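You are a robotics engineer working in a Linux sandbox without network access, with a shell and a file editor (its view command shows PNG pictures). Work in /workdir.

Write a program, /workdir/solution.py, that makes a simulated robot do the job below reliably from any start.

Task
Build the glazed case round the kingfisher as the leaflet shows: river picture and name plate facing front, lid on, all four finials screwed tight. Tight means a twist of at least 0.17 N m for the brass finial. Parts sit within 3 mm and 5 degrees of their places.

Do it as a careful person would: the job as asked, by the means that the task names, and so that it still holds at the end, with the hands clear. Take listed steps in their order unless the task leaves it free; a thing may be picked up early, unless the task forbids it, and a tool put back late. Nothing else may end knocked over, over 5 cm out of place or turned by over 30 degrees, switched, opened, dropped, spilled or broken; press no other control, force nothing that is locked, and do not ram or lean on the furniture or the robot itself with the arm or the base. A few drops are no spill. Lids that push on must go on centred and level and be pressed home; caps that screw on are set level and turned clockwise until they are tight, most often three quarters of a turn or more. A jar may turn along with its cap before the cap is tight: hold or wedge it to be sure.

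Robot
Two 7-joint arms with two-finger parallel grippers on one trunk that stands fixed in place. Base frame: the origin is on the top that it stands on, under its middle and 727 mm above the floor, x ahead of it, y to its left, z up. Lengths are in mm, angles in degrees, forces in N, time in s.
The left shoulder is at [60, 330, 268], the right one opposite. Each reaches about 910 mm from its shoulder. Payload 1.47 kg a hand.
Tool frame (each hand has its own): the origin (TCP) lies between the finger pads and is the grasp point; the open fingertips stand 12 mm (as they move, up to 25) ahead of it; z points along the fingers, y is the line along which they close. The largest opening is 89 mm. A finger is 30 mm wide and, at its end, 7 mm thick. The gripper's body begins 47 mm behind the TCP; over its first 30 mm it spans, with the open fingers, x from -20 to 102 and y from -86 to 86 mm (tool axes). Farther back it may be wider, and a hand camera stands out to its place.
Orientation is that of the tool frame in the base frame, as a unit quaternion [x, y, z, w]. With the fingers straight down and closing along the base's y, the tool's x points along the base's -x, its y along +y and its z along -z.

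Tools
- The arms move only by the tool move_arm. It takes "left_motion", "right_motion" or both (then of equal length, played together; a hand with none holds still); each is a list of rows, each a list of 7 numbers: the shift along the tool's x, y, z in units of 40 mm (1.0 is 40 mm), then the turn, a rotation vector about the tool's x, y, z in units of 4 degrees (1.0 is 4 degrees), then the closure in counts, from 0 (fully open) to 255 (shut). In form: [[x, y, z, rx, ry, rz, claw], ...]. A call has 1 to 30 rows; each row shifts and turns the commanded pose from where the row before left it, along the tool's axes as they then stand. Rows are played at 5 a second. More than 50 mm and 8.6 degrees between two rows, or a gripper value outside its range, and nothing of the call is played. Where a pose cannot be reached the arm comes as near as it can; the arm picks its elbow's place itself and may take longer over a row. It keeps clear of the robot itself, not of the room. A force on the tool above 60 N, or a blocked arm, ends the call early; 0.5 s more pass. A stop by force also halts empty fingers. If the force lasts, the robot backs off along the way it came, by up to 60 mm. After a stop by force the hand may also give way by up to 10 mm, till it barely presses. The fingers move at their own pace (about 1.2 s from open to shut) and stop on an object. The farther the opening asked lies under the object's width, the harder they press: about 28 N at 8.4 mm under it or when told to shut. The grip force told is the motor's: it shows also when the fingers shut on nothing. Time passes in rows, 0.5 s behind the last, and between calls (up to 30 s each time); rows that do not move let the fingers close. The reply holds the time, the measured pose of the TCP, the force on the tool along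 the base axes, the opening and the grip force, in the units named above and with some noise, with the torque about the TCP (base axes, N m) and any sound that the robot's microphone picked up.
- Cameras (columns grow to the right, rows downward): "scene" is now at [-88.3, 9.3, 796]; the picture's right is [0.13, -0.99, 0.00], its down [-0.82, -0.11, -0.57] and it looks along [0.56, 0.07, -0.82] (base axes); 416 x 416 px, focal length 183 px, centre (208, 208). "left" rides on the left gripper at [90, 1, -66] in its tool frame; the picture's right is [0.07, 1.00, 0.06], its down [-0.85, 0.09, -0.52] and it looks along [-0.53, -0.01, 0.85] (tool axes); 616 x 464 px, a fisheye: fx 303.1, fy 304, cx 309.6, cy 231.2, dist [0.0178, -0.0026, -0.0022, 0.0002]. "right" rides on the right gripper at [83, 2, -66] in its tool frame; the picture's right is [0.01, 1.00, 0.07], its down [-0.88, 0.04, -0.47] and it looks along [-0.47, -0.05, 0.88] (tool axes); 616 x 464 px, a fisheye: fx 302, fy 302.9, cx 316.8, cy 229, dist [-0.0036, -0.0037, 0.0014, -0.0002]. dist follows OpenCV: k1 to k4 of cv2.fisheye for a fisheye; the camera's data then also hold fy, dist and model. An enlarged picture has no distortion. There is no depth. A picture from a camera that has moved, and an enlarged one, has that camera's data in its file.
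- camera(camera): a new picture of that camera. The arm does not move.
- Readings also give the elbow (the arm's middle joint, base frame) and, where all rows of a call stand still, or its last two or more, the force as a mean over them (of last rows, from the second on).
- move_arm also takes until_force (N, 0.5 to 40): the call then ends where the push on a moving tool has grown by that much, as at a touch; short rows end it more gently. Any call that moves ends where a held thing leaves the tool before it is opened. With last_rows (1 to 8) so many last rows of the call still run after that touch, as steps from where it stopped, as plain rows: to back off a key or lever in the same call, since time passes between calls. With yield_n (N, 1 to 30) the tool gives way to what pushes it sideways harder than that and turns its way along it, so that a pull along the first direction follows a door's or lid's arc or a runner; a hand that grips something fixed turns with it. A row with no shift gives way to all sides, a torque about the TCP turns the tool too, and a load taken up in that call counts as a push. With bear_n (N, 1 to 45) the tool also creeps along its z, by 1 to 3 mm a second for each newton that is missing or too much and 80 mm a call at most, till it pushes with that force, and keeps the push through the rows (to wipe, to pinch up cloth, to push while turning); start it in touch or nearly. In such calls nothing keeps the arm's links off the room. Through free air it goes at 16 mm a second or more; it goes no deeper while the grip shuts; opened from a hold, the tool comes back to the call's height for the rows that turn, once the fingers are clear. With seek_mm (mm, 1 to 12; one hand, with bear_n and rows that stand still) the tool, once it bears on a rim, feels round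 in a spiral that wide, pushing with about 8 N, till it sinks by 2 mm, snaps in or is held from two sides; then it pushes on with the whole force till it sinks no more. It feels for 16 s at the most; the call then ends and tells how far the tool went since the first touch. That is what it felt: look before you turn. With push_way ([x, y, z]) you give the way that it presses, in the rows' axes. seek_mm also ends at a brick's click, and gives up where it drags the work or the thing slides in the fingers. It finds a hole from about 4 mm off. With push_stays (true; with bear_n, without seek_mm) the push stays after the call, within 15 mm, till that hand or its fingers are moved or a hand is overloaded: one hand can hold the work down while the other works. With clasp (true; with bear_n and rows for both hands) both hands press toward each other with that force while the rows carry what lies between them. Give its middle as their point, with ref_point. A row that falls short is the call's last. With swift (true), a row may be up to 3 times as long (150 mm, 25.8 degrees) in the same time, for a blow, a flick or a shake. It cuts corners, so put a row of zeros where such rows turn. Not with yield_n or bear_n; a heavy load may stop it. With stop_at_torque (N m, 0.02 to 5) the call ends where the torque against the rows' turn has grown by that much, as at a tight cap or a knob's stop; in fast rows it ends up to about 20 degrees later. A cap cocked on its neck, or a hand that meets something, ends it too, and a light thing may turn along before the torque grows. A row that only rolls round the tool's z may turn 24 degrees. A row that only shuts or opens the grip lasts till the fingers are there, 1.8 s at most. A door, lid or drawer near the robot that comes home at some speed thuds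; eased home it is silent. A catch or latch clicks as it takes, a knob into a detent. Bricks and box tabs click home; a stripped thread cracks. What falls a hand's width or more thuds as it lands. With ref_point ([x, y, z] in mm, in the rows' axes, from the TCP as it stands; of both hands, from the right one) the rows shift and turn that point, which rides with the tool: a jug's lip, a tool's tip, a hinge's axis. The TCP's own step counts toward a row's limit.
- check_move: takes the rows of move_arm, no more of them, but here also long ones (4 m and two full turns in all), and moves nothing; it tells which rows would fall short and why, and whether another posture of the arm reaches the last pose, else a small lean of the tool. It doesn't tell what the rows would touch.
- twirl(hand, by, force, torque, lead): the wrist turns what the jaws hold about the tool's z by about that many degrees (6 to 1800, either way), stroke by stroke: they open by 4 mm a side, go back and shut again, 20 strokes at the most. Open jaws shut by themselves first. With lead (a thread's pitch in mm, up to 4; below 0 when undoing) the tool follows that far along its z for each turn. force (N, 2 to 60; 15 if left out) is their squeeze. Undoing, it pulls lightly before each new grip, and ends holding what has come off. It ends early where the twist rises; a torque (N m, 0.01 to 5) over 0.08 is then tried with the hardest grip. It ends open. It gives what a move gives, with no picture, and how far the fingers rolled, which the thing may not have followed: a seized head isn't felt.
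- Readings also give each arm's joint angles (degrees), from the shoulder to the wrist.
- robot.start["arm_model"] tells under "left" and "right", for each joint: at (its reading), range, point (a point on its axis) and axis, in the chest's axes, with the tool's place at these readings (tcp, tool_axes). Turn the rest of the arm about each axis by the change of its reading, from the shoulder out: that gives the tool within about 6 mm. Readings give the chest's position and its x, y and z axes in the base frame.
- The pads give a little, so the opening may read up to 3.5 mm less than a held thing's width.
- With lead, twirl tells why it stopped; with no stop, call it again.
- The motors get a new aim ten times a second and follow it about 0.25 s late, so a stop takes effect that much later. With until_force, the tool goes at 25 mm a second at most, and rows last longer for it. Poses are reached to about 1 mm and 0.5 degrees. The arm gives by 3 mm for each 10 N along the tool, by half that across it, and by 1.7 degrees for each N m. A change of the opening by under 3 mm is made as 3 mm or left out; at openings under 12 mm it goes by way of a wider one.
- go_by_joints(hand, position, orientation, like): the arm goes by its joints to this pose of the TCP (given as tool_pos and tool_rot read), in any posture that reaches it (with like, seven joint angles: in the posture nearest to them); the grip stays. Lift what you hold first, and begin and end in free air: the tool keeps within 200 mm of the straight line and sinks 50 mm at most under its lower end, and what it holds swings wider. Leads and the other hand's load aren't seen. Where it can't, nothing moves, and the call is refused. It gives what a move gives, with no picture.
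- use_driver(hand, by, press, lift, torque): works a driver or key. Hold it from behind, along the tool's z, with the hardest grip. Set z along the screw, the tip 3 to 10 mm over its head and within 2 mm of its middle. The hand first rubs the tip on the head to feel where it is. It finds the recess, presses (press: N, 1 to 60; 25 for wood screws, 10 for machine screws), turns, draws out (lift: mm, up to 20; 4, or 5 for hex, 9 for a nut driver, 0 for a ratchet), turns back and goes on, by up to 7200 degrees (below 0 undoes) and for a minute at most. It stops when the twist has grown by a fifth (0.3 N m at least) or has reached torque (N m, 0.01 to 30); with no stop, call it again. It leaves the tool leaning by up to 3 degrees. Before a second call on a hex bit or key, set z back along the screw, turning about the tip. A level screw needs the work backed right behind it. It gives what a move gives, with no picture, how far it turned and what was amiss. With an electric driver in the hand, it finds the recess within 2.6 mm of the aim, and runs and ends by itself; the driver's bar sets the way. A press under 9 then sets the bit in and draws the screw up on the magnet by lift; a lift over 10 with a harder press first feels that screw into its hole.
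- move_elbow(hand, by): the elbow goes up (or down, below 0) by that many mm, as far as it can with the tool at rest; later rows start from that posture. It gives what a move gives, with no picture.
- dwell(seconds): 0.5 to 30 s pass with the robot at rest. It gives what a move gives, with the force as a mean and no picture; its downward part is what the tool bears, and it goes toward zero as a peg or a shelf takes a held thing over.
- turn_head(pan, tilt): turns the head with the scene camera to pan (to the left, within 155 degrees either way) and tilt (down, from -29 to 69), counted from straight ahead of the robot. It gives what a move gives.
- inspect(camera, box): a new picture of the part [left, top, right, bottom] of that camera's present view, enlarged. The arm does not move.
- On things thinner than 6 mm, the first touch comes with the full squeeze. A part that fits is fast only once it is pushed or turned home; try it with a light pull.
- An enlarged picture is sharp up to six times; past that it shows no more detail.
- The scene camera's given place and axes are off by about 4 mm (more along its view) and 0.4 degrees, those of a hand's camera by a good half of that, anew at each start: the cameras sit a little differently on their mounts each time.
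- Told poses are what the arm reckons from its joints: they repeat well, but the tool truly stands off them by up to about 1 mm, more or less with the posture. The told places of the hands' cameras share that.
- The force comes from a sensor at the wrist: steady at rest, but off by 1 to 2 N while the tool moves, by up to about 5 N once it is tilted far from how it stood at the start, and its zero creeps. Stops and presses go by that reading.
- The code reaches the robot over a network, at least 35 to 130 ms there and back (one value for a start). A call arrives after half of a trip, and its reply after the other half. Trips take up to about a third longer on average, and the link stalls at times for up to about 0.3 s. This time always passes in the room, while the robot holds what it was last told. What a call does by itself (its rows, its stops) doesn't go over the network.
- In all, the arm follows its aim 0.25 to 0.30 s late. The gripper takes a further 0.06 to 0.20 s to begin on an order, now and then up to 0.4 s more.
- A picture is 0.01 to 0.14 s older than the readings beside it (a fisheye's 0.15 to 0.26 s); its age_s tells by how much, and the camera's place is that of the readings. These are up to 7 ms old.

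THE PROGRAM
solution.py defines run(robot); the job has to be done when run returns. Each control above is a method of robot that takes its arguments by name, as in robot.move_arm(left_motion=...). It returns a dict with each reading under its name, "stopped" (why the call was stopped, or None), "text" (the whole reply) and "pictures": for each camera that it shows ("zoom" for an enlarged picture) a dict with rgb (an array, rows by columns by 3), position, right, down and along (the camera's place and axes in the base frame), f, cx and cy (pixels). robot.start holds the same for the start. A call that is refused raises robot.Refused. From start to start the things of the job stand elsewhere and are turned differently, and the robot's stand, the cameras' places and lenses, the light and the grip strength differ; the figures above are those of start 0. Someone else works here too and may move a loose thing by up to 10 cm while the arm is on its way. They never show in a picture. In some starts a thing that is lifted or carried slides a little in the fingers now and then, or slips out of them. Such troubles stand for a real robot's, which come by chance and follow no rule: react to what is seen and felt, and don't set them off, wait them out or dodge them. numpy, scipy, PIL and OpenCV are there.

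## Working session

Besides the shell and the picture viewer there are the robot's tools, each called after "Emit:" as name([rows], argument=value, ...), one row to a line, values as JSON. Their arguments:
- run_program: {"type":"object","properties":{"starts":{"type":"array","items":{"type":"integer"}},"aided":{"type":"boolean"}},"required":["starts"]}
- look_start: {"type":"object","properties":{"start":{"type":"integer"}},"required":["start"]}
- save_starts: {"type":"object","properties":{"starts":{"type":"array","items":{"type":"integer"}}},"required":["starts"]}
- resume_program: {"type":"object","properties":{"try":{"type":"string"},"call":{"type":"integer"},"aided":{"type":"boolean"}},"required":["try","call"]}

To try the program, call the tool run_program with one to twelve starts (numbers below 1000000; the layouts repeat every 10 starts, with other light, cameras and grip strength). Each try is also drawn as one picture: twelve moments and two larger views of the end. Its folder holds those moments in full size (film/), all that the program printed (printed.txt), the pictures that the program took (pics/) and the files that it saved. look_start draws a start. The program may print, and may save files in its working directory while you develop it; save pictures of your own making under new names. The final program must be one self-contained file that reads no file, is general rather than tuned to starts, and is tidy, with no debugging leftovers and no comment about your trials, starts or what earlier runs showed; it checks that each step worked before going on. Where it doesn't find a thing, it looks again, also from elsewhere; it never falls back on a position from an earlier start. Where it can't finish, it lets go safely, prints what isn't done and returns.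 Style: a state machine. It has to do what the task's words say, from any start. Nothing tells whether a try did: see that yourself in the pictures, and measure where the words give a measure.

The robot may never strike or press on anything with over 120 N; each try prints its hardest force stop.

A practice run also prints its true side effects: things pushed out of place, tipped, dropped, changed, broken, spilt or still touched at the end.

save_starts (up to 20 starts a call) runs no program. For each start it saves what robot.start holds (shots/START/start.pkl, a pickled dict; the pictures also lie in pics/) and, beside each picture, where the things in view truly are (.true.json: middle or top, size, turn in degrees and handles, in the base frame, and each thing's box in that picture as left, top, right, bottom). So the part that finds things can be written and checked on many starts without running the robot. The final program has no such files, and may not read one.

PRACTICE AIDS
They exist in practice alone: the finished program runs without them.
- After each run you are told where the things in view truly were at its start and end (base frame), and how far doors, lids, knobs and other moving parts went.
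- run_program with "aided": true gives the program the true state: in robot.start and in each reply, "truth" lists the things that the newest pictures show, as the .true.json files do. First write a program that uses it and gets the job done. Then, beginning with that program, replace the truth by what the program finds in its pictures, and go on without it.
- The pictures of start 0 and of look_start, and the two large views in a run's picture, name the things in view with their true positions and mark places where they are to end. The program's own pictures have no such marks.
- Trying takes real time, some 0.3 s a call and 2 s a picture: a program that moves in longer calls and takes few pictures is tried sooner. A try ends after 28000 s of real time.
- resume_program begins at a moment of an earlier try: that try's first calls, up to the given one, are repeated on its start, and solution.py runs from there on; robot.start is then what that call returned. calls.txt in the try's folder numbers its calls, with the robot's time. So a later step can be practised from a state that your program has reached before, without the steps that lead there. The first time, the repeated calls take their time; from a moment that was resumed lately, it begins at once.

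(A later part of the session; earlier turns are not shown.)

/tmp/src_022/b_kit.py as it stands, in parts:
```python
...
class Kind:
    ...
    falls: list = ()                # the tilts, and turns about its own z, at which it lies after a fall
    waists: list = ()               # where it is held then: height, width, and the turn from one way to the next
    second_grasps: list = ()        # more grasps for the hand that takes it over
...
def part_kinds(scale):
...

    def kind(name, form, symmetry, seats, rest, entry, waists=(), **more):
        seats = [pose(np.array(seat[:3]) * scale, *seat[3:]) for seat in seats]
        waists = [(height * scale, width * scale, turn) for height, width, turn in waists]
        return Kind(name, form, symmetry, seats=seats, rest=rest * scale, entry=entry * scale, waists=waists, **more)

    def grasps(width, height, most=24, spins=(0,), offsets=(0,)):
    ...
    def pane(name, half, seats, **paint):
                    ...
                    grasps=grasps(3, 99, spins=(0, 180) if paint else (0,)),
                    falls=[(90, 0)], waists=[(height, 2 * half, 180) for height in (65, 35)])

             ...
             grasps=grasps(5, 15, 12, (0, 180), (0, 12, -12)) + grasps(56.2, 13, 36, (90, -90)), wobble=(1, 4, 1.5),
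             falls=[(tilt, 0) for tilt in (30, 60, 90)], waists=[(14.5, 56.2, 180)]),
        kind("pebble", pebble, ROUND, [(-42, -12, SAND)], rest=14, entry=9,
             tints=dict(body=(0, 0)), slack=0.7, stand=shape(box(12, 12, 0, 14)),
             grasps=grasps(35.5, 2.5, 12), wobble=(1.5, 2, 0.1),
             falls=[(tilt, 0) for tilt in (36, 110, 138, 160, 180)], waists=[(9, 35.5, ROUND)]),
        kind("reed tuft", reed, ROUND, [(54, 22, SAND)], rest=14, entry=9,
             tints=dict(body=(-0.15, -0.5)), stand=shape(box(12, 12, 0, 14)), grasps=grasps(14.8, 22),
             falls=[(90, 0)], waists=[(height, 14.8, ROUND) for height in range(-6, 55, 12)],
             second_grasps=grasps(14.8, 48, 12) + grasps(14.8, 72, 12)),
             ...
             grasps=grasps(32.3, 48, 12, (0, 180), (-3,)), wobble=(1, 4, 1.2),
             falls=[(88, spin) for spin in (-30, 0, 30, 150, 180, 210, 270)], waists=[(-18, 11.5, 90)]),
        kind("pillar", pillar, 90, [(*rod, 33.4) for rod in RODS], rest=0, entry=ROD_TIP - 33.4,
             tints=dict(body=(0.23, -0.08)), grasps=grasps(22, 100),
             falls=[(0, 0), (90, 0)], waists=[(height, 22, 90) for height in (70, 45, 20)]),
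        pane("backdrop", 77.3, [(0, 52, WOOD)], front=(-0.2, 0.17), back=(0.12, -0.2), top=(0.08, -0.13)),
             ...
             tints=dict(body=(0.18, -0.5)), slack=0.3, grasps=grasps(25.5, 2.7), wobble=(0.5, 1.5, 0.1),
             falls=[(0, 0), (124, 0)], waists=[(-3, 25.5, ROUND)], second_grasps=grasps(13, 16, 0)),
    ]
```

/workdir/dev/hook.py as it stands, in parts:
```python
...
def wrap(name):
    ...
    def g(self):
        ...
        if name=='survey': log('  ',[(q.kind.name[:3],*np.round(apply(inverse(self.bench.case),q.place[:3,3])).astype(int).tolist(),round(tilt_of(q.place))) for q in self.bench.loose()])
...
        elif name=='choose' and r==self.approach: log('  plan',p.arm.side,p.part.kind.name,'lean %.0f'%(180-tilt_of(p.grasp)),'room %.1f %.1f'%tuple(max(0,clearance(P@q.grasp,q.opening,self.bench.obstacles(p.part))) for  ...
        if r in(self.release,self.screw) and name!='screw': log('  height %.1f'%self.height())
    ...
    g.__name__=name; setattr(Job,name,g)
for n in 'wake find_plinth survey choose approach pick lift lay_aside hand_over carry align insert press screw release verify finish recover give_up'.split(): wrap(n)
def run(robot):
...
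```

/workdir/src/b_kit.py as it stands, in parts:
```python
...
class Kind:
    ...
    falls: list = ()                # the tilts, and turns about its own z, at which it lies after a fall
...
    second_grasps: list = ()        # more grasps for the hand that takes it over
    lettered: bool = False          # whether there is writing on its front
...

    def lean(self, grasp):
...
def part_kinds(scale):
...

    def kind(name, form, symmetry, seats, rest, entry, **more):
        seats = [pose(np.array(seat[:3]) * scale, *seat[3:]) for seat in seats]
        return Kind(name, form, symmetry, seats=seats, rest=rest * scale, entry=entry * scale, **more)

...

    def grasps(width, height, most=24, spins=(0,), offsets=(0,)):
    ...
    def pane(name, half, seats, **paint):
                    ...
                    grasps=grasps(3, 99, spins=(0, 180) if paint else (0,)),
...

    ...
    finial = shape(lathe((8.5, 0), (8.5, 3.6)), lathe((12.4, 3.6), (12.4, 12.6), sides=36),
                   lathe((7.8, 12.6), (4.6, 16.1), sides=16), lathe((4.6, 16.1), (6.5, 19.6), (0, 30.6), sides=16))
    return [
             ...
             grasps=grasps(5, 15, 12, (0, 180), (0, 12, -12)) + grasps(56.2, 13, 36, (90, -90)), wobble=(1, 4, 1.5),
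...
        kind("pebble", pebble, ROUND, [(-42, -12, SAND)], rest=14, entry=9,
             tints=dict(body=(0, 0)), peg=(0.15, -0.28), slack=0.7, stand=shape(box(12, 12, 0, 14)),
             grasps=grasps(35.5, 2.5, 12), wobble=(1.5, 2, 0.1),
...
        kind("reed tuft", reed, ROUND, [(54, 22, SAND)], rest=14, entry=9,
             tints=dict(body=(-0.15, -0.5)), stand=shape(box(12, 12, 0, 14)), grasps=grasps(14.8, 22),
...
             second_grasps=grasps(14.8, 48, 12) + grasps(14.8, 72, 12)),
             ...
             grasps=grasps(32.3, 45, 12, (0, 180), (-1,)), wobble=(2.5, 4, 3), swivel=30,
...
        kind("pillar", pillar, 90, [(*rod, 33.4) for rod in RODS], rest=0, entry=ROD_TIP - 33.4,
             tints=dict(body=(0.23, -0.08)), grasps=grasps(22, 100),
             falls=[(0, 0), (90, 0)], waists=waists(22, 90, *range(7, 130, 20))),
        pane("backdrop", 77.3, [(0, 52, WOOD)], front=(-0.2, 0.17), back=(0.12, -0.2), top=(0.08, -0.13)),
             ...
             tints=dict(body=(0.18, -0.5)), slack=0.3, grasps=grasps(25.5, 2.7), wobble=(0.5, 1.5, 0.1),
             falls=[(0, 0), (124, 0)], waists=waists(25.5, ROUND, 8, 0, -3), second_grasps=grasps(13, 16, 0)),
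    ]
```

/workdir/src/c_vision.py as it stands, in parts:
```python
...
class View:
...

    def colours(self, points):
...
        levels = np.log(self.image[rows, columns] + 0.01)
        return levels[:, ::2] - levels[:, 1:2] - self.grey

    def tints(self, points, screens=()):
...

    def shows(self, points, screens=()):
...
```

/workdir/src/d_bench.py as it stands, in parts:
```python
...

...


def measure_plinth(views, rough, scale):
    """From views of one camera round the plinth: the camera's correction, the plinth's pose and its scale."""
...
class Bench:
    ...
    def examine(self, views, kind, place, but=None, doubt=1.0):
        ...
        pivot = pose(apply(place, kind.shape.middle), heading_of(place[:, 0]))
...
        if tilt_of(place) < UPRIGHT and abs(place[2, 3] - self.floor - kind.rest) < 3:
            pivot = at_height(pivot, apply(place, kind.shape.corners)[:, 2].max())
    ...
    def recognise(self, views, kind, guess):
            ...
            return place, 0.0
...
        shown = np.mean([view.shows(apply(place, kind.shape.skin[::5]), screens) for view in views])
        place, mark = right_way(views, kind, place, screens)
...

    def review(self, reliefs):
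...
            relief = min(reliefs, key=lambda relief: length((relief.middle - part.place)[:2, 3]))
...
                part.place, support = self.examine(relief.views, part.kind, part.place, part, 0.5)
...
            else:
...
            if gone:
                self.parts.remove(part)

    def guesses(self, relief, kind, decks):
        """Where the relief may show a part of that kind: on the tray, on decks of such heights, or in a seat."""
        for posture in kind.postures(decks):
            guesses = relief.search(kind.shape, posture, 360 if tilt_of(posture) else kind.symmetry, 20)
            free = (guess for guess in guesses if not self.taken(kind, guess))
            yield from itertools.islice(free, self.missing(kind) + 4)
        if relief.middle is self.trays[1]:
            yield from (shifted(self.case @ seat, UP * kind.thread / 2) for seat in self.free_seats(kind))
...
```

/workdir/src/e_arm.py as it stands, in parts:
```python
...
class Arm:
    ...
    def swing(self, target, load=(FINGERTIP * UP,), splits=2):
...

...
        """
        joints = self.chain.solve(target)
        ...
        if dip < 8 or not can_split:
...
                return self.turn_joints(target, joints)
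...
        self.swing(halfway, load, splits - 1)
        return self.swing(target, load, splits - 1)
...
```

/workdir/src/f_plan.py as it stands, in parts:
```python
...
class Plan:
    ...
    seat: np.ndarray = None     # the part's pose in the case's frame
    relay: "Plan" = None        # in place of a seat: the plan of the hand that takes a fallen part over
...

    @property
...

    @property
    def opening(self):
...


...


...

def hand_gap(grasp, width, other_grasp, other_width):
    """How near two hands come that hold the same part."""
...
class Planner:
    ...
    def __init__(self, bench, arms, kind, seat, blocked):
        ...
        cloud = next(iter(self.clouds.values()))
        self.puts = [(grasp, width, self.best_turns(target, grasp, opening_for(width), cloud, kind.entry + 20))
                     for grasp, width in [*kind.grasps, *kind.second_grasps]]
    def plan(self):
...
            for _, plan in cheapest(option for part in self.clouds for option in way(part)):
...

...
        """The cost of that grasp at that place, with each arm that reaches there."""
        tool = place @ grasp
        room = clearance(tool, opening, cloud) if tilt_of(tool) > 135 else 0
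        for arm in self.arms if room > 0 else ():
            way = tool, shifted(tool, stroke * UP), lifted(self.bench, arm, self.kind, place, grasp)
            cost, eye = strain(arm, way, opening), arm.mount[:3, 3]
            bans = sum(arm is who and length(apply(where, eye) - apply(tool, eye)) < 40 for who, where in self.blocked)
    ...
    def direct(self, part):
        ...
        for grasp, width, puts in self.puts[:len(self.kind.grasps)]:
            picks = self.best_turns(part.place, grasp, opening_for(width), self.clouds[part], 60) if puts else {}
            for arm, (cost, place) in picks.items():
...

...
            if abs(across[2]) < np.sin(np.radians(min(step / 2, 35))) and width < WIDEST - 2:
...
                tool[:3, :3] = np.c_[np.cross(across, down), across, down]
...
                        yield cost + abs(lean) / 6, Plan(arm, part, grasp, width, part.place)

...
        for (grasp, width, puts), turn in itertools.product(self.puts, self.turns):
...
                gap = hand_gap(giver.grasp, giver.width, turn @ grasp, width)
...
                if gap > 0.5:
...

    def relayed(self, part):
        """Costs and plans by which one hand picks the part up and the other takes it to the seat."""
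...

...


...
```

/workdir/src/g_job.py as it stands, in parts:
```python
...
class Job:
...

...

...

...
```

```bash
cd /workdir && grep -c "swivel" src/b_kit.py && cat > /tmp/e.py <<'E'
exec(open('dev/ed.py').read())
# ---- kit
sub('''    waists: list = ()               # where it is held then: height, width, and the turn from one way to the next''',
'''    waists: list = ()               # where it is held then: a frame, the width, and the turn from one way to the next''')
sub('''        waists = [(height * scale, width * scale, turn) for height, width, turn in waists]
        return Kind(name, form, symmetry, seats=seats, rest=rest * scale, entry=entry * scale, waists=waists, **more)
''','''        return Kind(name, form, symmetry, seats=seats, rest=rest * scale, entry=entry * scale, **more)

    def waists(width, turn, *heights, pitch=0):
        return [(pose(height * scale * UP, pitch=pitch), width * scale, turn) for height in heights]
''')
sub('def kind(name, form, symmetry, seats, rest, entry, waists=(), **more):','def kind(name, form, symmetry, seats, rest, entry, **more):')
sub('falls=[(90, 0)], waists=[(height, 2 * half, 180) for height in (65, 35)])','falls=[(90, 0), (90, 14), (80, 0)], waists=waists(2 * half, 180, *range(4, 125, 12)))')
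sub('falls=[(tilt, 0) for tilt in (30, 60, 90)], waists=[(14.5, 56.2, 180)]),','falls=[(tilt, 0) for tilt in (30, 60, 90)], waists=waists(56.2, 180, 14.5, 6, -2, 23, 31)),')
sub('tints=dict(body=(0, 0)), slack=0.7,','tints=dict(body=(0, 0)), peg=(0.15, -0.28), slack=0.7,')
sub('falls=[(tilt, 0) for tilt in (36, 110, 138, 160, 180)], waists=[(9, 35.5, ROUND)]),','falls=[(36, 0), (140, 0), (180, 0)], waists=waists(35.5, ROUND, 9, 3) + waists(5.6, ROUND, -6.5)),')
sub('falls=[(90, 0)], waists=[(height, 14.8, ROUND) for height in range(-6, 55, 12)],','falls=[(90, 0)], waists=waists(14.8, ROUND, *range(-6, 80, 12)),')
sub('''falls=[(88, spin) for spin in (-30, 0, 30, 150, 180, 210, 270)], waists=[(-18, 11.5, 90)]),''',
'''falls=[(88, spin) for spin in (-30, 0, 30, 150, 180, 210, 270)] + [(72, -45), (72, 225)],
             waists=waists(11.5, 90, -17) + waists(26.6, ROUND, -2) + waists(35.5, ROUND, 57, pitch=-25)),''')
sub('waists=[(height, 22, 90) for height in (70, 45, 20)]),','waists=waists(22, 90, *range(7, 130, 20))),')
sub('waists=[(-3, 25.5, ROUND)],','waists=waists(25.5, ROUND, 8, 0, -3),')
sub('''    lettered: bool = False          # whether there is writing on its front
''','''    lettered: bool = False          # whether there is writing on its front
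    peg: tuple = None               # the colour of its peg, if only that tells which way up it lies
''')
# ---- vision
sub('''        columns, rows = self.project(points[self.shows(points, screens)]).round().astype(int).T
        levels = np.log(self.image[rows, columns] + 0.01)
        return levels[:, ::2] - levels[:, 1:2] - self.grey
''','''        return self.colours(points)[self.shows(points, screens)]
''')
sub('''    def tints(self, points, screens=()):
        """At those points that show: the logarithms of red and of blue over green, less those of grey."""
''','''    def colours(self, points):
        """At those points: the logarithms of red and of blue over green, less those of grey."""
        columns, rows = np.clip(self.project(points).round(), 0, self.size - 1).astype(int).T
        levels = np.log(self.image[rows, columns] + 0.01)
        return levels[:, ::2] - levels[:, 1:2] - self.grey

    def tints(self, points, screens=()):
        """The colours of those points that show."""
''')
# ---- bench
sub('''def measure_plinth(''','''def peg_up(views, kind, place):
    """The pose turned about the body's middle till the peg is where the views show its colour, if they do."""
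    middle = 0.42 * UP * kind.shape.high
    ways = [pose(apply(place, middle), yaw, tilt) @ pose(-middle)
            for tilt in range(100, 181, 5) for yaw in range(0, 360, 10)]
    pegs = np.array([apply(way, 0.6 * UP * kind.shape.low) for way in ways])
    misses = np.mean([np.minimum(length(view.colours(pegs) - kind.peg), 0.3) for view in views], axis=0)
    return ways[misses.argmin()] if misses.min() < 0.14 else place


def measure_plinth(''')
sub('''        spread = 4, 12, 12, 12
''','''        spread = np.multiply(doubt, (4, 12, 12, 12))
''')
sub('''        place, support = self.examine(views, kind, place, doubt=0.5)
''','''        place, support = self.examine(views, kind, peg_up(views, kind, place) if kind.peg else place, doubt=0.6)
''')
method('review','''
    def review(self, reliefs):
        """Forget the parts that are no longer where they were."""
        for part in list(self.parts):
            relief = min(reliefs, key=lambda relief: length((relief.middle - part.place)[:2, 3]))
            if part.seat is None:
                part.place, support = self.examine(relief.views, part.kind, part.place, part, 0.5)
                gone = not support > SURE + 0.1
            else:
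                gone = self.examine(relief.views, part.kind, part.place, part, 0.3)[1] < FOUND + 0.1
            if gone:
                self.parts.remove(part)
''')
# ---- arm
sub('''            with contextlib.suppress(*([Blocked] if can_split else [])):
                return self.turn_joints(target, joints)
''','''            with contextlib.suppress(*([Blocked] if can_split or self.holding else [])):
                return self.turn_joints(target, joints)
        if not can_split:
            return self.glide(target)
''')
sub('''"""Go through free air by the joints, elbow up; in stages where the load (tool frame) would dip."""''',
'''"""Go through free air by the joints, elbow up.

        It goes in stages where the load (tool frame) would dip, and takes a part straight there if it finds no way.
        """''')
# ---- plan
sub('''    relay: "Plan" = None        # in place of a seat: the plan of the hand that takes a fallen part over

    @property
    def opening(self):
        return opening_for(self.width)


def opening_for(width):
    return min(width + GAPE, WIDEST)
''','''    relay: "Plan" = None        # in place of a seat: the plan of the hand that takes a fallen part over
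    aside: np.ndarray = None    # in place of both: the pose in which a part that is hemmed in is laid down

    @property
    def rescue(self):
        return self.seat is None

    @property
    def opening(self):
        return opening_for(self.width, self.rescue)


def opening_for(width, rescue=False):
    return min(width + GAPE * (0.65 if rescue else 1), WIDEST)
''')
sub('''self.best_turns(target, grasp, width, cloud, kind.entry + 20))''','''self.best_turns(target, grasp, opening_for(width), cloud, kind.entry + 20))''')
sub('''self.best_turns(part.place, grasp, width, self.clouds[part], 60)''','''self.best_turns(part.place, grasp, opening_for(width), self.clouds[part], 60)''')
sub('def costs(self, place, grasp, width, cloud, stroke):','def costs(self, place, grasp, opening, cloud, stroke):')
sub('clearance(tool, opening_for(width), cloud) if','clearance(tool, opening, cloud) if')
sub('strain(arm, way, opening_for(width)), arm.mount','strain(arm, way, opening), arm.mount')
sub('for way in (self.direct, self.relayed):','for way in (self.direct, self.relayed, self.aside):')
method('rescues','''
    def rescues(self, part, waist, width, step):
        """Costs and plans by which a hand takes a lying part from above, round that waist."""
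        shape, cloud, waist = self.kind.shape, self.clouds[part], part.place @ waist
        cloud = cloud[cloud[:, 2] > apply(part.place, shape.corners)[:, 2].min() + 3]
        depth = min(shape.high[1] + 2, 7)
        for turn, lean in itertools.product(range(0, 360, step), range(-36, 37, 9)):
            across = waist[:3, :3] @ direction(turn)
            if abs(across[2]) < np.sin(np.radians(min(step / 2, 35))) and width < WIDEST - 2:
                tool, down = pose(waist[:3, 3]), unit(across * across[2] - UP)
                tool[:3, :3] = np.c_[np.cross(across, down), across, down]
                grasp = inverse(part.place) @ tool @ pose(pitch=lean) @ pose(UP * (depth - fingertip(width)))
                if hand_shape(round(width) + 2).gap(apply(inverse(grasp), shape.skin)).min() > -2:
                    for cost, arm in self.costs(part.place, grasp, opening_for(width, True), cloud, 60):
                        yield cost + abs(lean) / 6, Plan(arm, part, grasp, width, part.place)
''')
method('relayed','''
    def takers(self, giver):
        """Costs and plans by which the other hand takes the part from the giver's, and on to the seat."""
        arm = giver.arm.other
        for (grasp, width, puts), turn in itertools.product(self.puts, self.turns):
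            if arm in puts and (self.kind.symmetry > 90 or abs((turn @ grasp)[:, 1] @ giver.grasp[:, 1]) < 0.09):
                gap = hand_gap(giver.grasp, giver.width, turn @ grasp, width)
                seat = inverse(self.bench.case) @ puts[arm][1] @ inverse(turn)
                if gap > 0.5:
                    cost = puts[arm][0] + self.kind.lean(grasp) / 8 + 8 / gap
                    yield cost, Plan(arm, giver.part, turn @ grasp, width, None, seat)

    def relayed(self, part):
        """Costs and plans by which one hand picks the part up and the other takes it to the seat."""
        point = apply(self.bench.trays[1], (0, 90, TRANSIT + 50))
        givers = [option for waist in self.kind.waists for option in cheapest(self.rescues(part, *waist), 8)]
        pairs = [(cost + more, giver, taker) for cost, giver in givers for more, taker in cheapest(self.takers(giver), 2)]
        for cost, giver, taker in cheapest(pairs, 24):
            for more, place in cheapest(meetings(giver.arm, giver.grasp, taker.grasp, point), 1):
                yield cost + more, replace(giver, relay=replace(taker, home=place))

    def aside(self, part):
        """Costs and plans by which a part that is hemmed in is laid on the free felt behind the case."""
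        shape, cloud = self.kind.shape, self.clouds[part]
        spot, foot = apply(self.bench.trays[1], (0, 100, 0)), apply(part.place, shape.middle)
        foot[2] = apply(part.place, shape.corners)[:, 2].min()
        places = [pose(spot, yaw) @ pose(-foot) @ part.place for yaw in range(0, 360, 30)]
        rooms = [(shape.gap(apply(inverse(place), cloud)).min(), place) for place in places]
        givers = [option for waist in self.kind.waists for option in self.rescues(part, *waist)]
        for (cost, plan), (room, place) in itertools.product(cheapest(givers, 6), rooms):
            if room > 10 and length(spot - foot) > 30:
                for more, arm in self.costs(place, plan.grasp, plan.opening, cloud, 60):
                    if arm is plan.arm:
                        yield cost + more - room / 10, replace(plan, aside=place)
''')
# ---- job
sub('''        bench, reliefs = self.bench, {}
''','''        bench, reliefs = self.bench, {}
        if self.surveys == self.SURVEYS:
            return self.give_up
''')
sub('''    SETBACKS = 5        # allowed for each part
''','''    SETBACKS = 5        # allowed for each part
    SURVEYS = 30        # allowed in all
''')
sub('if not plan.relay or arm.tool[2, 3] > tool[2, 3] + 10:','if not plan.rescue or arm.tool[2, 3] > tool[2, 3] + 10:')
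sub('on_rod = kind.thread and not plan.relay and','on_rod = kind.thread and not plan.rescue and')
sub('25 * (UP if plan.relay else part.place[:3, 2])','25 * (UP if plan.rescue else part.place[:3, 2])')
sub('''        if shape.low[2] < 0:
''','''        if shape.low[2] < 0 and not plan.rescue:
''')
sub('''                arm.glide(way[-1])
        return self.hand_over if plan.relay else self.carry
''','''                arm.glide(way[-1])
        return self.onward()

    def lay_aside(self):
        """Lay a part that was hemmed in where the hands have room round it."""
        self.put_down(self.plan.aside)
        self.bench.parts.remove(self.plan.part)
        self.plan = None
        return self.wake
''')
sub('''            at_seat = arm.holding and not plan.relay
''','''            at_seat = arm.holding and not plan.rescue
''')
sub('''            if arm.holding:
                self.put_back()
        if arm.holding:
            return self.hand_over if plan.relay else self.carry
''','''            if arm.holding:
                self.put_down(plan.home)
        if arm.holding:
            return self.onward()
''')
sub('''                    self.put_back()
''','''                    self.put_down(self.plan.home)
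''')
sub('''    def seated_tool(self, height):''','''    def onward(self):
        """The state that takes the part in hand further."""
        return self.hand_over if self.plan.relay else self.lay_aside if self.plan.rescue else self.carry

    def seated_tool(self, height):''')
method('put_back','''
    def put_down(self, place):
        """Set the part in hand down at that place, by touch, and let go."""
        plan, arm = self.plan, self.plan.arm
        arm.other.park()
        self.bring_over(place)
        arm.glide(shifted(place @ plan.grasp, 60 * UP))
        arm.glide(shifted(place @ plan.grasp, -2 * UP), touch=4)
        arm.grip(plan.opening)
''')
sub('lift hand_over carry','lift lay_aside hand_over carry')
sub('''        if name=='choose' and r==self.approach: log(''','''        if name=='choose' and r==self.approach and p.aside is not None: log('  plan',p.arm.side,p.part.kind.name,'lean 999 room 0 0 ASIDE')
        elif name=='choose' and r==self.approach: log(''')
E
python /tmp/e.py && ./mk.sh dev0 && cat > dev/rescue_test.py <<'E'
exec(open('dev/cases.py').read())
WANT={'start46':{6:'pebble',13:'reed tuft',17:'kingfisher',23:'pillar',43:'narrow pane'},'start58':{2:'name plate',9:'pebble',20:'kingfisher',45:'narrow pane',57:'finial'},'start60':{2:'name plate',4:'name plate'},'start7':{6:'pebble',14:'reed tuft',21:'kingfisher',30:'pillar',46:'narrow pane',60:'finial'}}
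for n,R,k,J,ids in cases(*sys.argv[1:]):
    nm=WANT[n[4:]].get(k)
    if not nm: continue
    B=J.bench; K=R.K[nm]; f=f'/tmp/resc_{n}_{k}.pkl'; B.parts=[p for p in B.parts if not(p.kind is K and p.seat is None and tilt_of(p.place)>8)]
    T=[t for t in things(R,ids) if t['kind']==nm and t['tilt']>8][0]
    if os.path.exists(f) and not os.environ.get('FIND'): B.parts+=[Part(K,P) for P in pickle.load(open(f,'rb'))]
    else:
        V=[R.view(i) for i in ids]; B.follow_case(V[8:]); n0=len(B.parts); ks=B.kinds; B.kinds=[K]
        B.discover({Relief(V[4*j:4*j+4],B.trays[t],220):(0,d) for j,(t,d) in enumerate(((0,LOW_DECK),(2,LOW_DECK),(1,B.deck)))}); B.kinds=ks
        pickle.dump([p.place for p in B.parts[n0:]],open(f,'wb'))
    ps=[p for p in B.loose(K) if length(apply(p.place,K.shape.middle)-T['centre'])<25]
    print(n[4:],k,nm,T['tilt'],[('d%.0f t%.0f'%(length(apply(p.place,K.shape.middle)-T['centre']),tilt_of(p.place))) for p in ps],end=' ')
    for p in ps:
        t0=time.time(); P=Planner(B,J.arms,K,(B.free_seats(K) or K.seats)[0],[]); P.clouds={p:B.obstacles(p)}
        try:
            q=P.plan(); tip=apply(q.grasp,fingertip(q.width)*UP)
            print(q.arm.side,'lean %.0f w %.0f'%(180-tilt_of(q.home@q.grasp),q.width),tip.round(),'room %.1f'%clearance(q.home@q.grasp,q.opening,P.clouds[p]),'RELAY gap %.1f'%hand_gap(q.grasp,q.width,q.relay.grasp,q.relay.width) if q.relay else 'ASIDE' if q.rescue else 'DIRECT','%.0fs'%(time.time()-t0),end='')
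        except Setback as e: print('FAIL',[len(list(P.rescues(p,*w))) for w in K.waists],end='')
    print(flush=True)
E
(python dev/rescue_test.py 023_start46 023_start58 > /tmp/o1 2>&1 & python dev/rescue_test.py 023_start60 023_start7 > /tmp/o2 2>&1; wait); cat /tmp/o1 /tmp/o2
```

```text
3
start46 6 pebble 137 ['d2 t133'] left lean 18 w 33 [3. 0. 9.] room 2.0 RELAY gap 1.8 3s
start46 13 reed tuft 89 ['d2 t89'] left lean 2 w 14 [-0. -7. -6.] room 1.3 RELAY gap 24.0 6s
start46 17 kingfisher 103 ['d2 t102'] right lean 33 w 11 [  0.   5. -11.] room 3.4 RELAY gap 42.7 1s
start46 23 pillar 90 ['d1 t90'] right lean 0 w 20 [-0. -7.  7.] room 19.7 RELAY gap 30.1 5s
start46 43 narrow pane 90 ['d1 t90'] left lean 0 w 82 [-0. -3. 71.] room 1.1 RELAY gap 26.0 6s
start58 2 name plate 120 ['d1 t123'] FAIL [0, 0, 0, 0, 0]
start58 9 pebble 160 ['d1 t161'] left lean 1 w 33 [2. 0. 9.] room 9.6 RELAY gap 2.2 8s
start58 20 kingfisher 74 ['d4 t75'] left lean 2 w 33 [-5.  4. 51.] room 18.6 ASIDE 2s
start58 45 narrow pane 90 ['d1 t90'] right lean 18 w 82 [-0. -3. 37.] room 9.8 RELAY gap 18.0 4s
start58 57 finial 126 ['d2 t123'] left lean 27 w 23 [-0. -7.  1.] room 0.8 ASIDE 4s
start60 2 name plate 114 ['d1 t112'] right lean 0 w 52 [-0.  4. 23.] room 20.0 RELAY gap 11.0 7s
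start60 4 name plate 90 ['d1 t91'] left lean 36 w 52 [-0.  4. -4.] room -3.8 RELAY gap 1.9 3s
start7 6 pebble 180 ['d2 t178'] left lean 1 w 5 [ 0. -0.  1.] room 13.2 RELAY gap 4.3 21s
start7 14 reed tuft 89 ['d2 t88'] FAIL [0, 0, 0, 0, 0, 0, 0, 0]
start7 21 kingfisher 70 [] 
start7 30 pillar 90 ['d2 t90'] left lean 9 w 20 [  0.  -7. 117.] room 13.2 ASIDE 4s
start7 46 narrow pane 89 ['d1 t90'] right lean 23 w 82 [-0. -3. 26.] room 11.3 RELAY gap 21.3 6s
start7 60 finial 126 [] 
```

```bash
cd /workdir && cat > /tmp/a.py <<'E'
exec(open('dev/cases.py').read())
for n,R,k,J,ids in cases('023_start7'):
    if k in(60,62):
        B=J.bench; K=R.K['finial']; B.parts=[p for p in B.parts if not(p.kind is K and tilt_of(p.place)>8)]
        T=[t for t in things(R,ids) if t['kind']=='finial' and t['tilt']>8][0]
        V=[R.view(i) for i in ids]
        for j,t in((0,0),(2,1)):
            L=Relief(V[4*j:4*j+4],B.trays[t],220); out=[]
            for g in B.guesses(L,K,(0,)):
                P,q=B.recognise(L.views,K,g); out.append((round(q,2),round(length(apply(g,K.shape.middle)-T['centre'])),round(tilt_of(P))))
            print(k,j,sorted(out,reverse=True)[:4],sorted(out,key=lambda o:o[1])[:3])
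            post=list(K.postures((0,)))[2]
            print('   ',[(y,round(B.recognise(L.views,K,pose((*T['centre'][:2],B.floor),y)@post)[1],2)) for y in range(0,360,20)])
E
python /tmp/a.py | sed 's/np.float64//g' & cat > /tmp/b.py <<'E'
exec(open('dev/cases.py').read())
R=Rec('023_start58')
for k,nm in((2,'name plate'),(57,'finial')):
    J=R.job(k);B=J.bench;K=R.K[nm]; p=[p for p in B.loose(K) if tilt_of(p.place)>8][0]; p.place=pickle.load(open(f'/tmp/resc_023_start58_{k}.pkl','rb'))[0]
    P=Planner(B,J.arms,K,K.seats[0],[]); P.clouds={p:B.obstacles(p)}; out=[]
    def costs(place,grasp,opening,cloud,stroke):
        tool=place@grasp; h=hand_shape(round(opening)); g=h.gap(apply(inverse(tool),cloud)); 
        out.append((round(clearance(tool,opening,cloud),1),round(180-tilt_of(tool)),apply(grasp,fingertip(opening)*UP).round().tolist(),apply(inverse(B.case),cloud[g.argmin()]).round().tolist(),[a.chain.solve(tool) is not None for a in J.arms])); return []
    P.costs=costs
    for w in K.waists:
        out=[]; list(P.rescues(p,*w)); print(nm,len(out),*sorted(out,reverse=True)[:2])
E
python /tmp/b.py | sed 's/np.float64//g'; wait
```

```text
name plate 18 ((-2.9), 36, [-0.0, -1.0, 16.0], [-300.0, -60.0, 3.0], [False, True]) ((-2.9), 36, [-0.0, -1.0, 16.0], [-300.0, -60.0, 3.0], [False, True])
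name plate 18 ((-2.9), 36, [0.0, -1.0, 8.0], [-300.0, -65.0, 8.0], [False, True]) ((-2.9), 36, [0.0, -1.0, 8.0], [-300.0, -65.0, 8.0], [False, True])
name plate 18 ((-0.6), 18, [0.0, -2.0, 0.0], [-264.0, -72.0, 88.0], [False, True]) ((-1.8), 27, [0.0, -1.0, 1.0], [-366.0, -71.0, 11.0], [False, True])
name plate 18 ((-2.9), 36, [-0.0, -1.0, 24.0], [-300.0, -60.0, 8.0], [False, True]) ((-2.9), 36, [-0.0, -1.0, 24.0], [-300.0, -60.0, 8.0], [False, True])
name plate 18 ((-2.5), 36, [-0.0, -1.0, 31.0], [-264.0, -72.0, 65.0], [False, True]) ((-2.5), 36, [-0.0, -1.0, 31.0], [-264.0, -72.0, 65.0], [False, True])
finial 18 ((-0.5), 36, [-0.0, -2.0, 14.0], [166.0, -47.0, 16.0], [True, True]) ((-0.5), 36, [-0.0, -2.0, 14.0], [166.0, -47.0, 16.0], [True, True])
finial 18 ((2.2), 36, [-0.0, -7.0, -0.0], [166.0, -47.0, 16.0], [False, False]) ((2.2), 36, [-0.0, -7.0, -0.0], [166.0, -47.0, 16.0], [False, False])
finial 18 ((5.0), 36, [-0.0, -7.0, -3.0], [166.0, -47.0, 16.0], [False, False]) ((5.0), 36, [-0.0, -7.0, -3.0], [166.0, -47.0, 16.0], [False, False])
60 0 [((0.63), 214, 119), ((0.42), 7, 1), ((0.42), 7, 1), ((0.39), 214, 0)] [((0.42), 7, 1), ((0.42), 7, 1), (0.0, 54, 121)]
    [(0, 0.0), (20, 0.0), (40, 0.0), (60, 0.0), (80, 0.0), (100, 0.0), (120, 0.0), (140, (0.59)), (160, (0.58)), (180, (0.58)), (200, 0.0), (220, 0.0), (240, 0.0), (260, 0.0), (280, 0.0), (300, 0.0), (320, 0.0), (340, 0.0)]
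60 2 [((0.45), 7, 0), ((0.45), 7, 0), ((0.29), 211, 2), (0.0, 315, 4)] [((0.45), 7, 0), ((0.45), 7, 0), (0.0, 38, 127)]
    [(0, 0.0), (20, 0.0), (40, 0.0), (60, 0.0), (80, (0.39)), (100, (0.36)), (120, (0.39)), (140, (0.52)), (160, (0.54)), (180, (0.54)), (200, 0.0), (220, 0.0), (240, 0.0), (260, 0.0), (280, 0.0), (300, 0.0), (320, 0.0), (340, 0.0)]
62 0 [((0.61), 214, 118), ((0.45), 7, 0), ((0.45), 7, 0), ((0.44), 214, 1)] [((0.45), 7, 0), ((0.45), 7, 0), (0.0, 66, 118)]
    [(0, 0.0), (20, 0.0), (40, 0.0), (60, 0.0), (80, 0.0), (100, (0.38)), (120, 0.0), (140, (0.59)), (160, (0.59)), (180, (0.58)), (200, 0.0), (220, 0.0), (240, 0.0), (260, 0.0), (280, 0.0), (300, 0.0), (320, 0.0), (340, 0.0)]
62 2 [((0.43), 211, 3), ((0.43), 6, 0), ((0.43), 6, 0), (0.0, 315, 13)] [((0.43), 6, 0), ((0.43), 6, 0), (0.0, 54, 128)]
    [(0, 0.0), (20, 0.0), (40, 0.0), (60, 0.0), (80, 0.0), (100, (0.4)), (120, (0.43)), (140, (0.52)), (160, (0.56)), (180, (0.55)), (200, 0.0), (220, (0.42)), (240, 0.0), (260, 0.0), (280, 0.0), (300, 0.0), (320, 0.0), (340, 0.0)]
```

```bash
cd /workdir && cat > /tmp/e.py <<'E'
exec(open('dev/ed.py').read())
method('rescues','''
    def rescues(self, part, waist, width, step, brush=0.0):
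        """Costs and plans by which a hand takes a lying part from above, round that waist."""
        shape, hand, waist = self.kind.shape, hand_shape(round(width)), part.place @ waist
        ground, cloud = apply(part.place, shape.corners)[:, 2].min(), self.clouds[part]
        cloud, depth = cloud[cloud[:, 2] > ground + 3], min(shape.high[1] + 2, 7)
        for turn, lean in itertools.product(range(0, 360, step), range(-36, 37, 9)):
            across = waist[:3, :3] @ direction(turn)
            if abs(across[2]) < np.sin(np.radians(min(step / 2, 35))) and width < WIDEST - 2:
                tool, down = pose(waist[:3, 3]), unit(across * across[2] - UP)
                tool[:3, :3] = np.c_[np.cross(across, down), across, down]
                tool = tool @ pose(pitch=lean) @ pose(UP * (depth - fingertip(width)))
                grasp = inverse(part.place) @ shifted(tool, UP * max(ground - 1 - apply(tool, hand.corners)[:, 2].min(), 0))
                if holds(shape, grasp, width):
                    for cost, arm in self.costs(part.place, grasp, opening_for(width, True), cloud, 60, brush):
                        yield cost + abs(lean) / 6, Plan(arm, part, grasp, width, part.place)
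''')
sub('''def hand_gap(''','''def holds(shape, grasp, width):
    """Whether the shape lies between the pads in that grasp, and clear of the rest of the hand."""
    x, y, z = (skin := apply(inverse(grasp), shape.skin)).T
    on_pads = (np.abs(x) < 11) & (np.abs(y) > 0.3 * width) & (np.abs(z - fingertip(width) + 16) < 13.5)
    return on_pads.any() and hand_shape(round(width) + 2).gap(skin).min() > -2


def hand_gap(''')
sub('''    def costs(self, place, grasp, opening, cloud, stroke):
        """The cost of that grasp at that place, with each arm that reaches there."""''','''    def costs(self, place, grasp, opening, cloud, stroke, brush=0.0):
        """The cost of that grasp at that place, with each arm that reaches there; it may brush things by so much."""''')
sub('room = clearance(tool, opening, cloud) if','room = clearance(tool, opening, cloud) + brush if')
sub('for option in self.rescues(part, *waist)]','for option in self.rescues(part, *waist, brush=2.5)]')
sub('''            yield from itertools.islice(free, self.missing(kind) + 4)
''','''            free = list(itertools.islice(free, self.missing(kind) + 4))
            spots = spots or [(*guess[:2, 3], self.floor) for guess in free]
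            yield from free
            if tilt_of(posture) and kind.thread:
                yield from (pose(spot, yaw) @ posture for spot in spots for yaw in range(0, 360, 45))
''')
sub('''        """Where the relief may show a part of that kind: on the tray, on decks of such heights, or in a seat."""
''','''        """Where the relief may show a part of that kind: on the tray, on decks of such heights, or in a seat.

        A finial on its side has few level edges, so it is also tried wherever one may stand upright.
        """
        spots = []
''')
sub('''lathe((4.6, 16.1), (6.5, 19.6), (0, 30.6), sides=16))''','''lathe((4.6, 16.1), (6.5, 19.6), (0, 30.6), sides=16),
                   cuts=[lathe((3.2, 0), (3.2, 3))])''')
E
python /tmp/e.py && ./mk.sh dev0 && cat > /tmp/a.py <<'E'
exec(open('dev/cases.py').read())
D=[]
for n,R,k,J,ids in cases('023_start7','023_start58'):
    if (n[4:],k) in(('start7',60),('start58',57),('start58',59)):
        B=J.bench; K=R.K['finial']; B.parts=[p for p in B.parts if not(p.kind is K and tilt_of(p.place)>8)]
        T=[t for t in things(R,ids) if t['kind']=='finial' and t['tilt']>8][0]; V=[R.view(i) for i in ids[:4]]; post=list(K.postures((0,)))[2]
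        P,q=max([B.recognise(V,K,pose((*T['centre'][:2],B.floor),y)@post) for y in range(0,360,45)],key=lambda f:f[1]); print(n,k,q,tilt_of(P))
        D.append((V,P,B.solids(),B.scale))
ims=[overlay(v,[(part_kinds(s)[-1].shape,P)],S,True,330) for V,P,S,s in D[:2] for v in V]
show(ims,4)
E
python /tmp/a.py
```

```text
023_start7 60 0.6273089211573698 123.88288334842231
023_start58 57 0.6921354813252337 123.53063411778008
```

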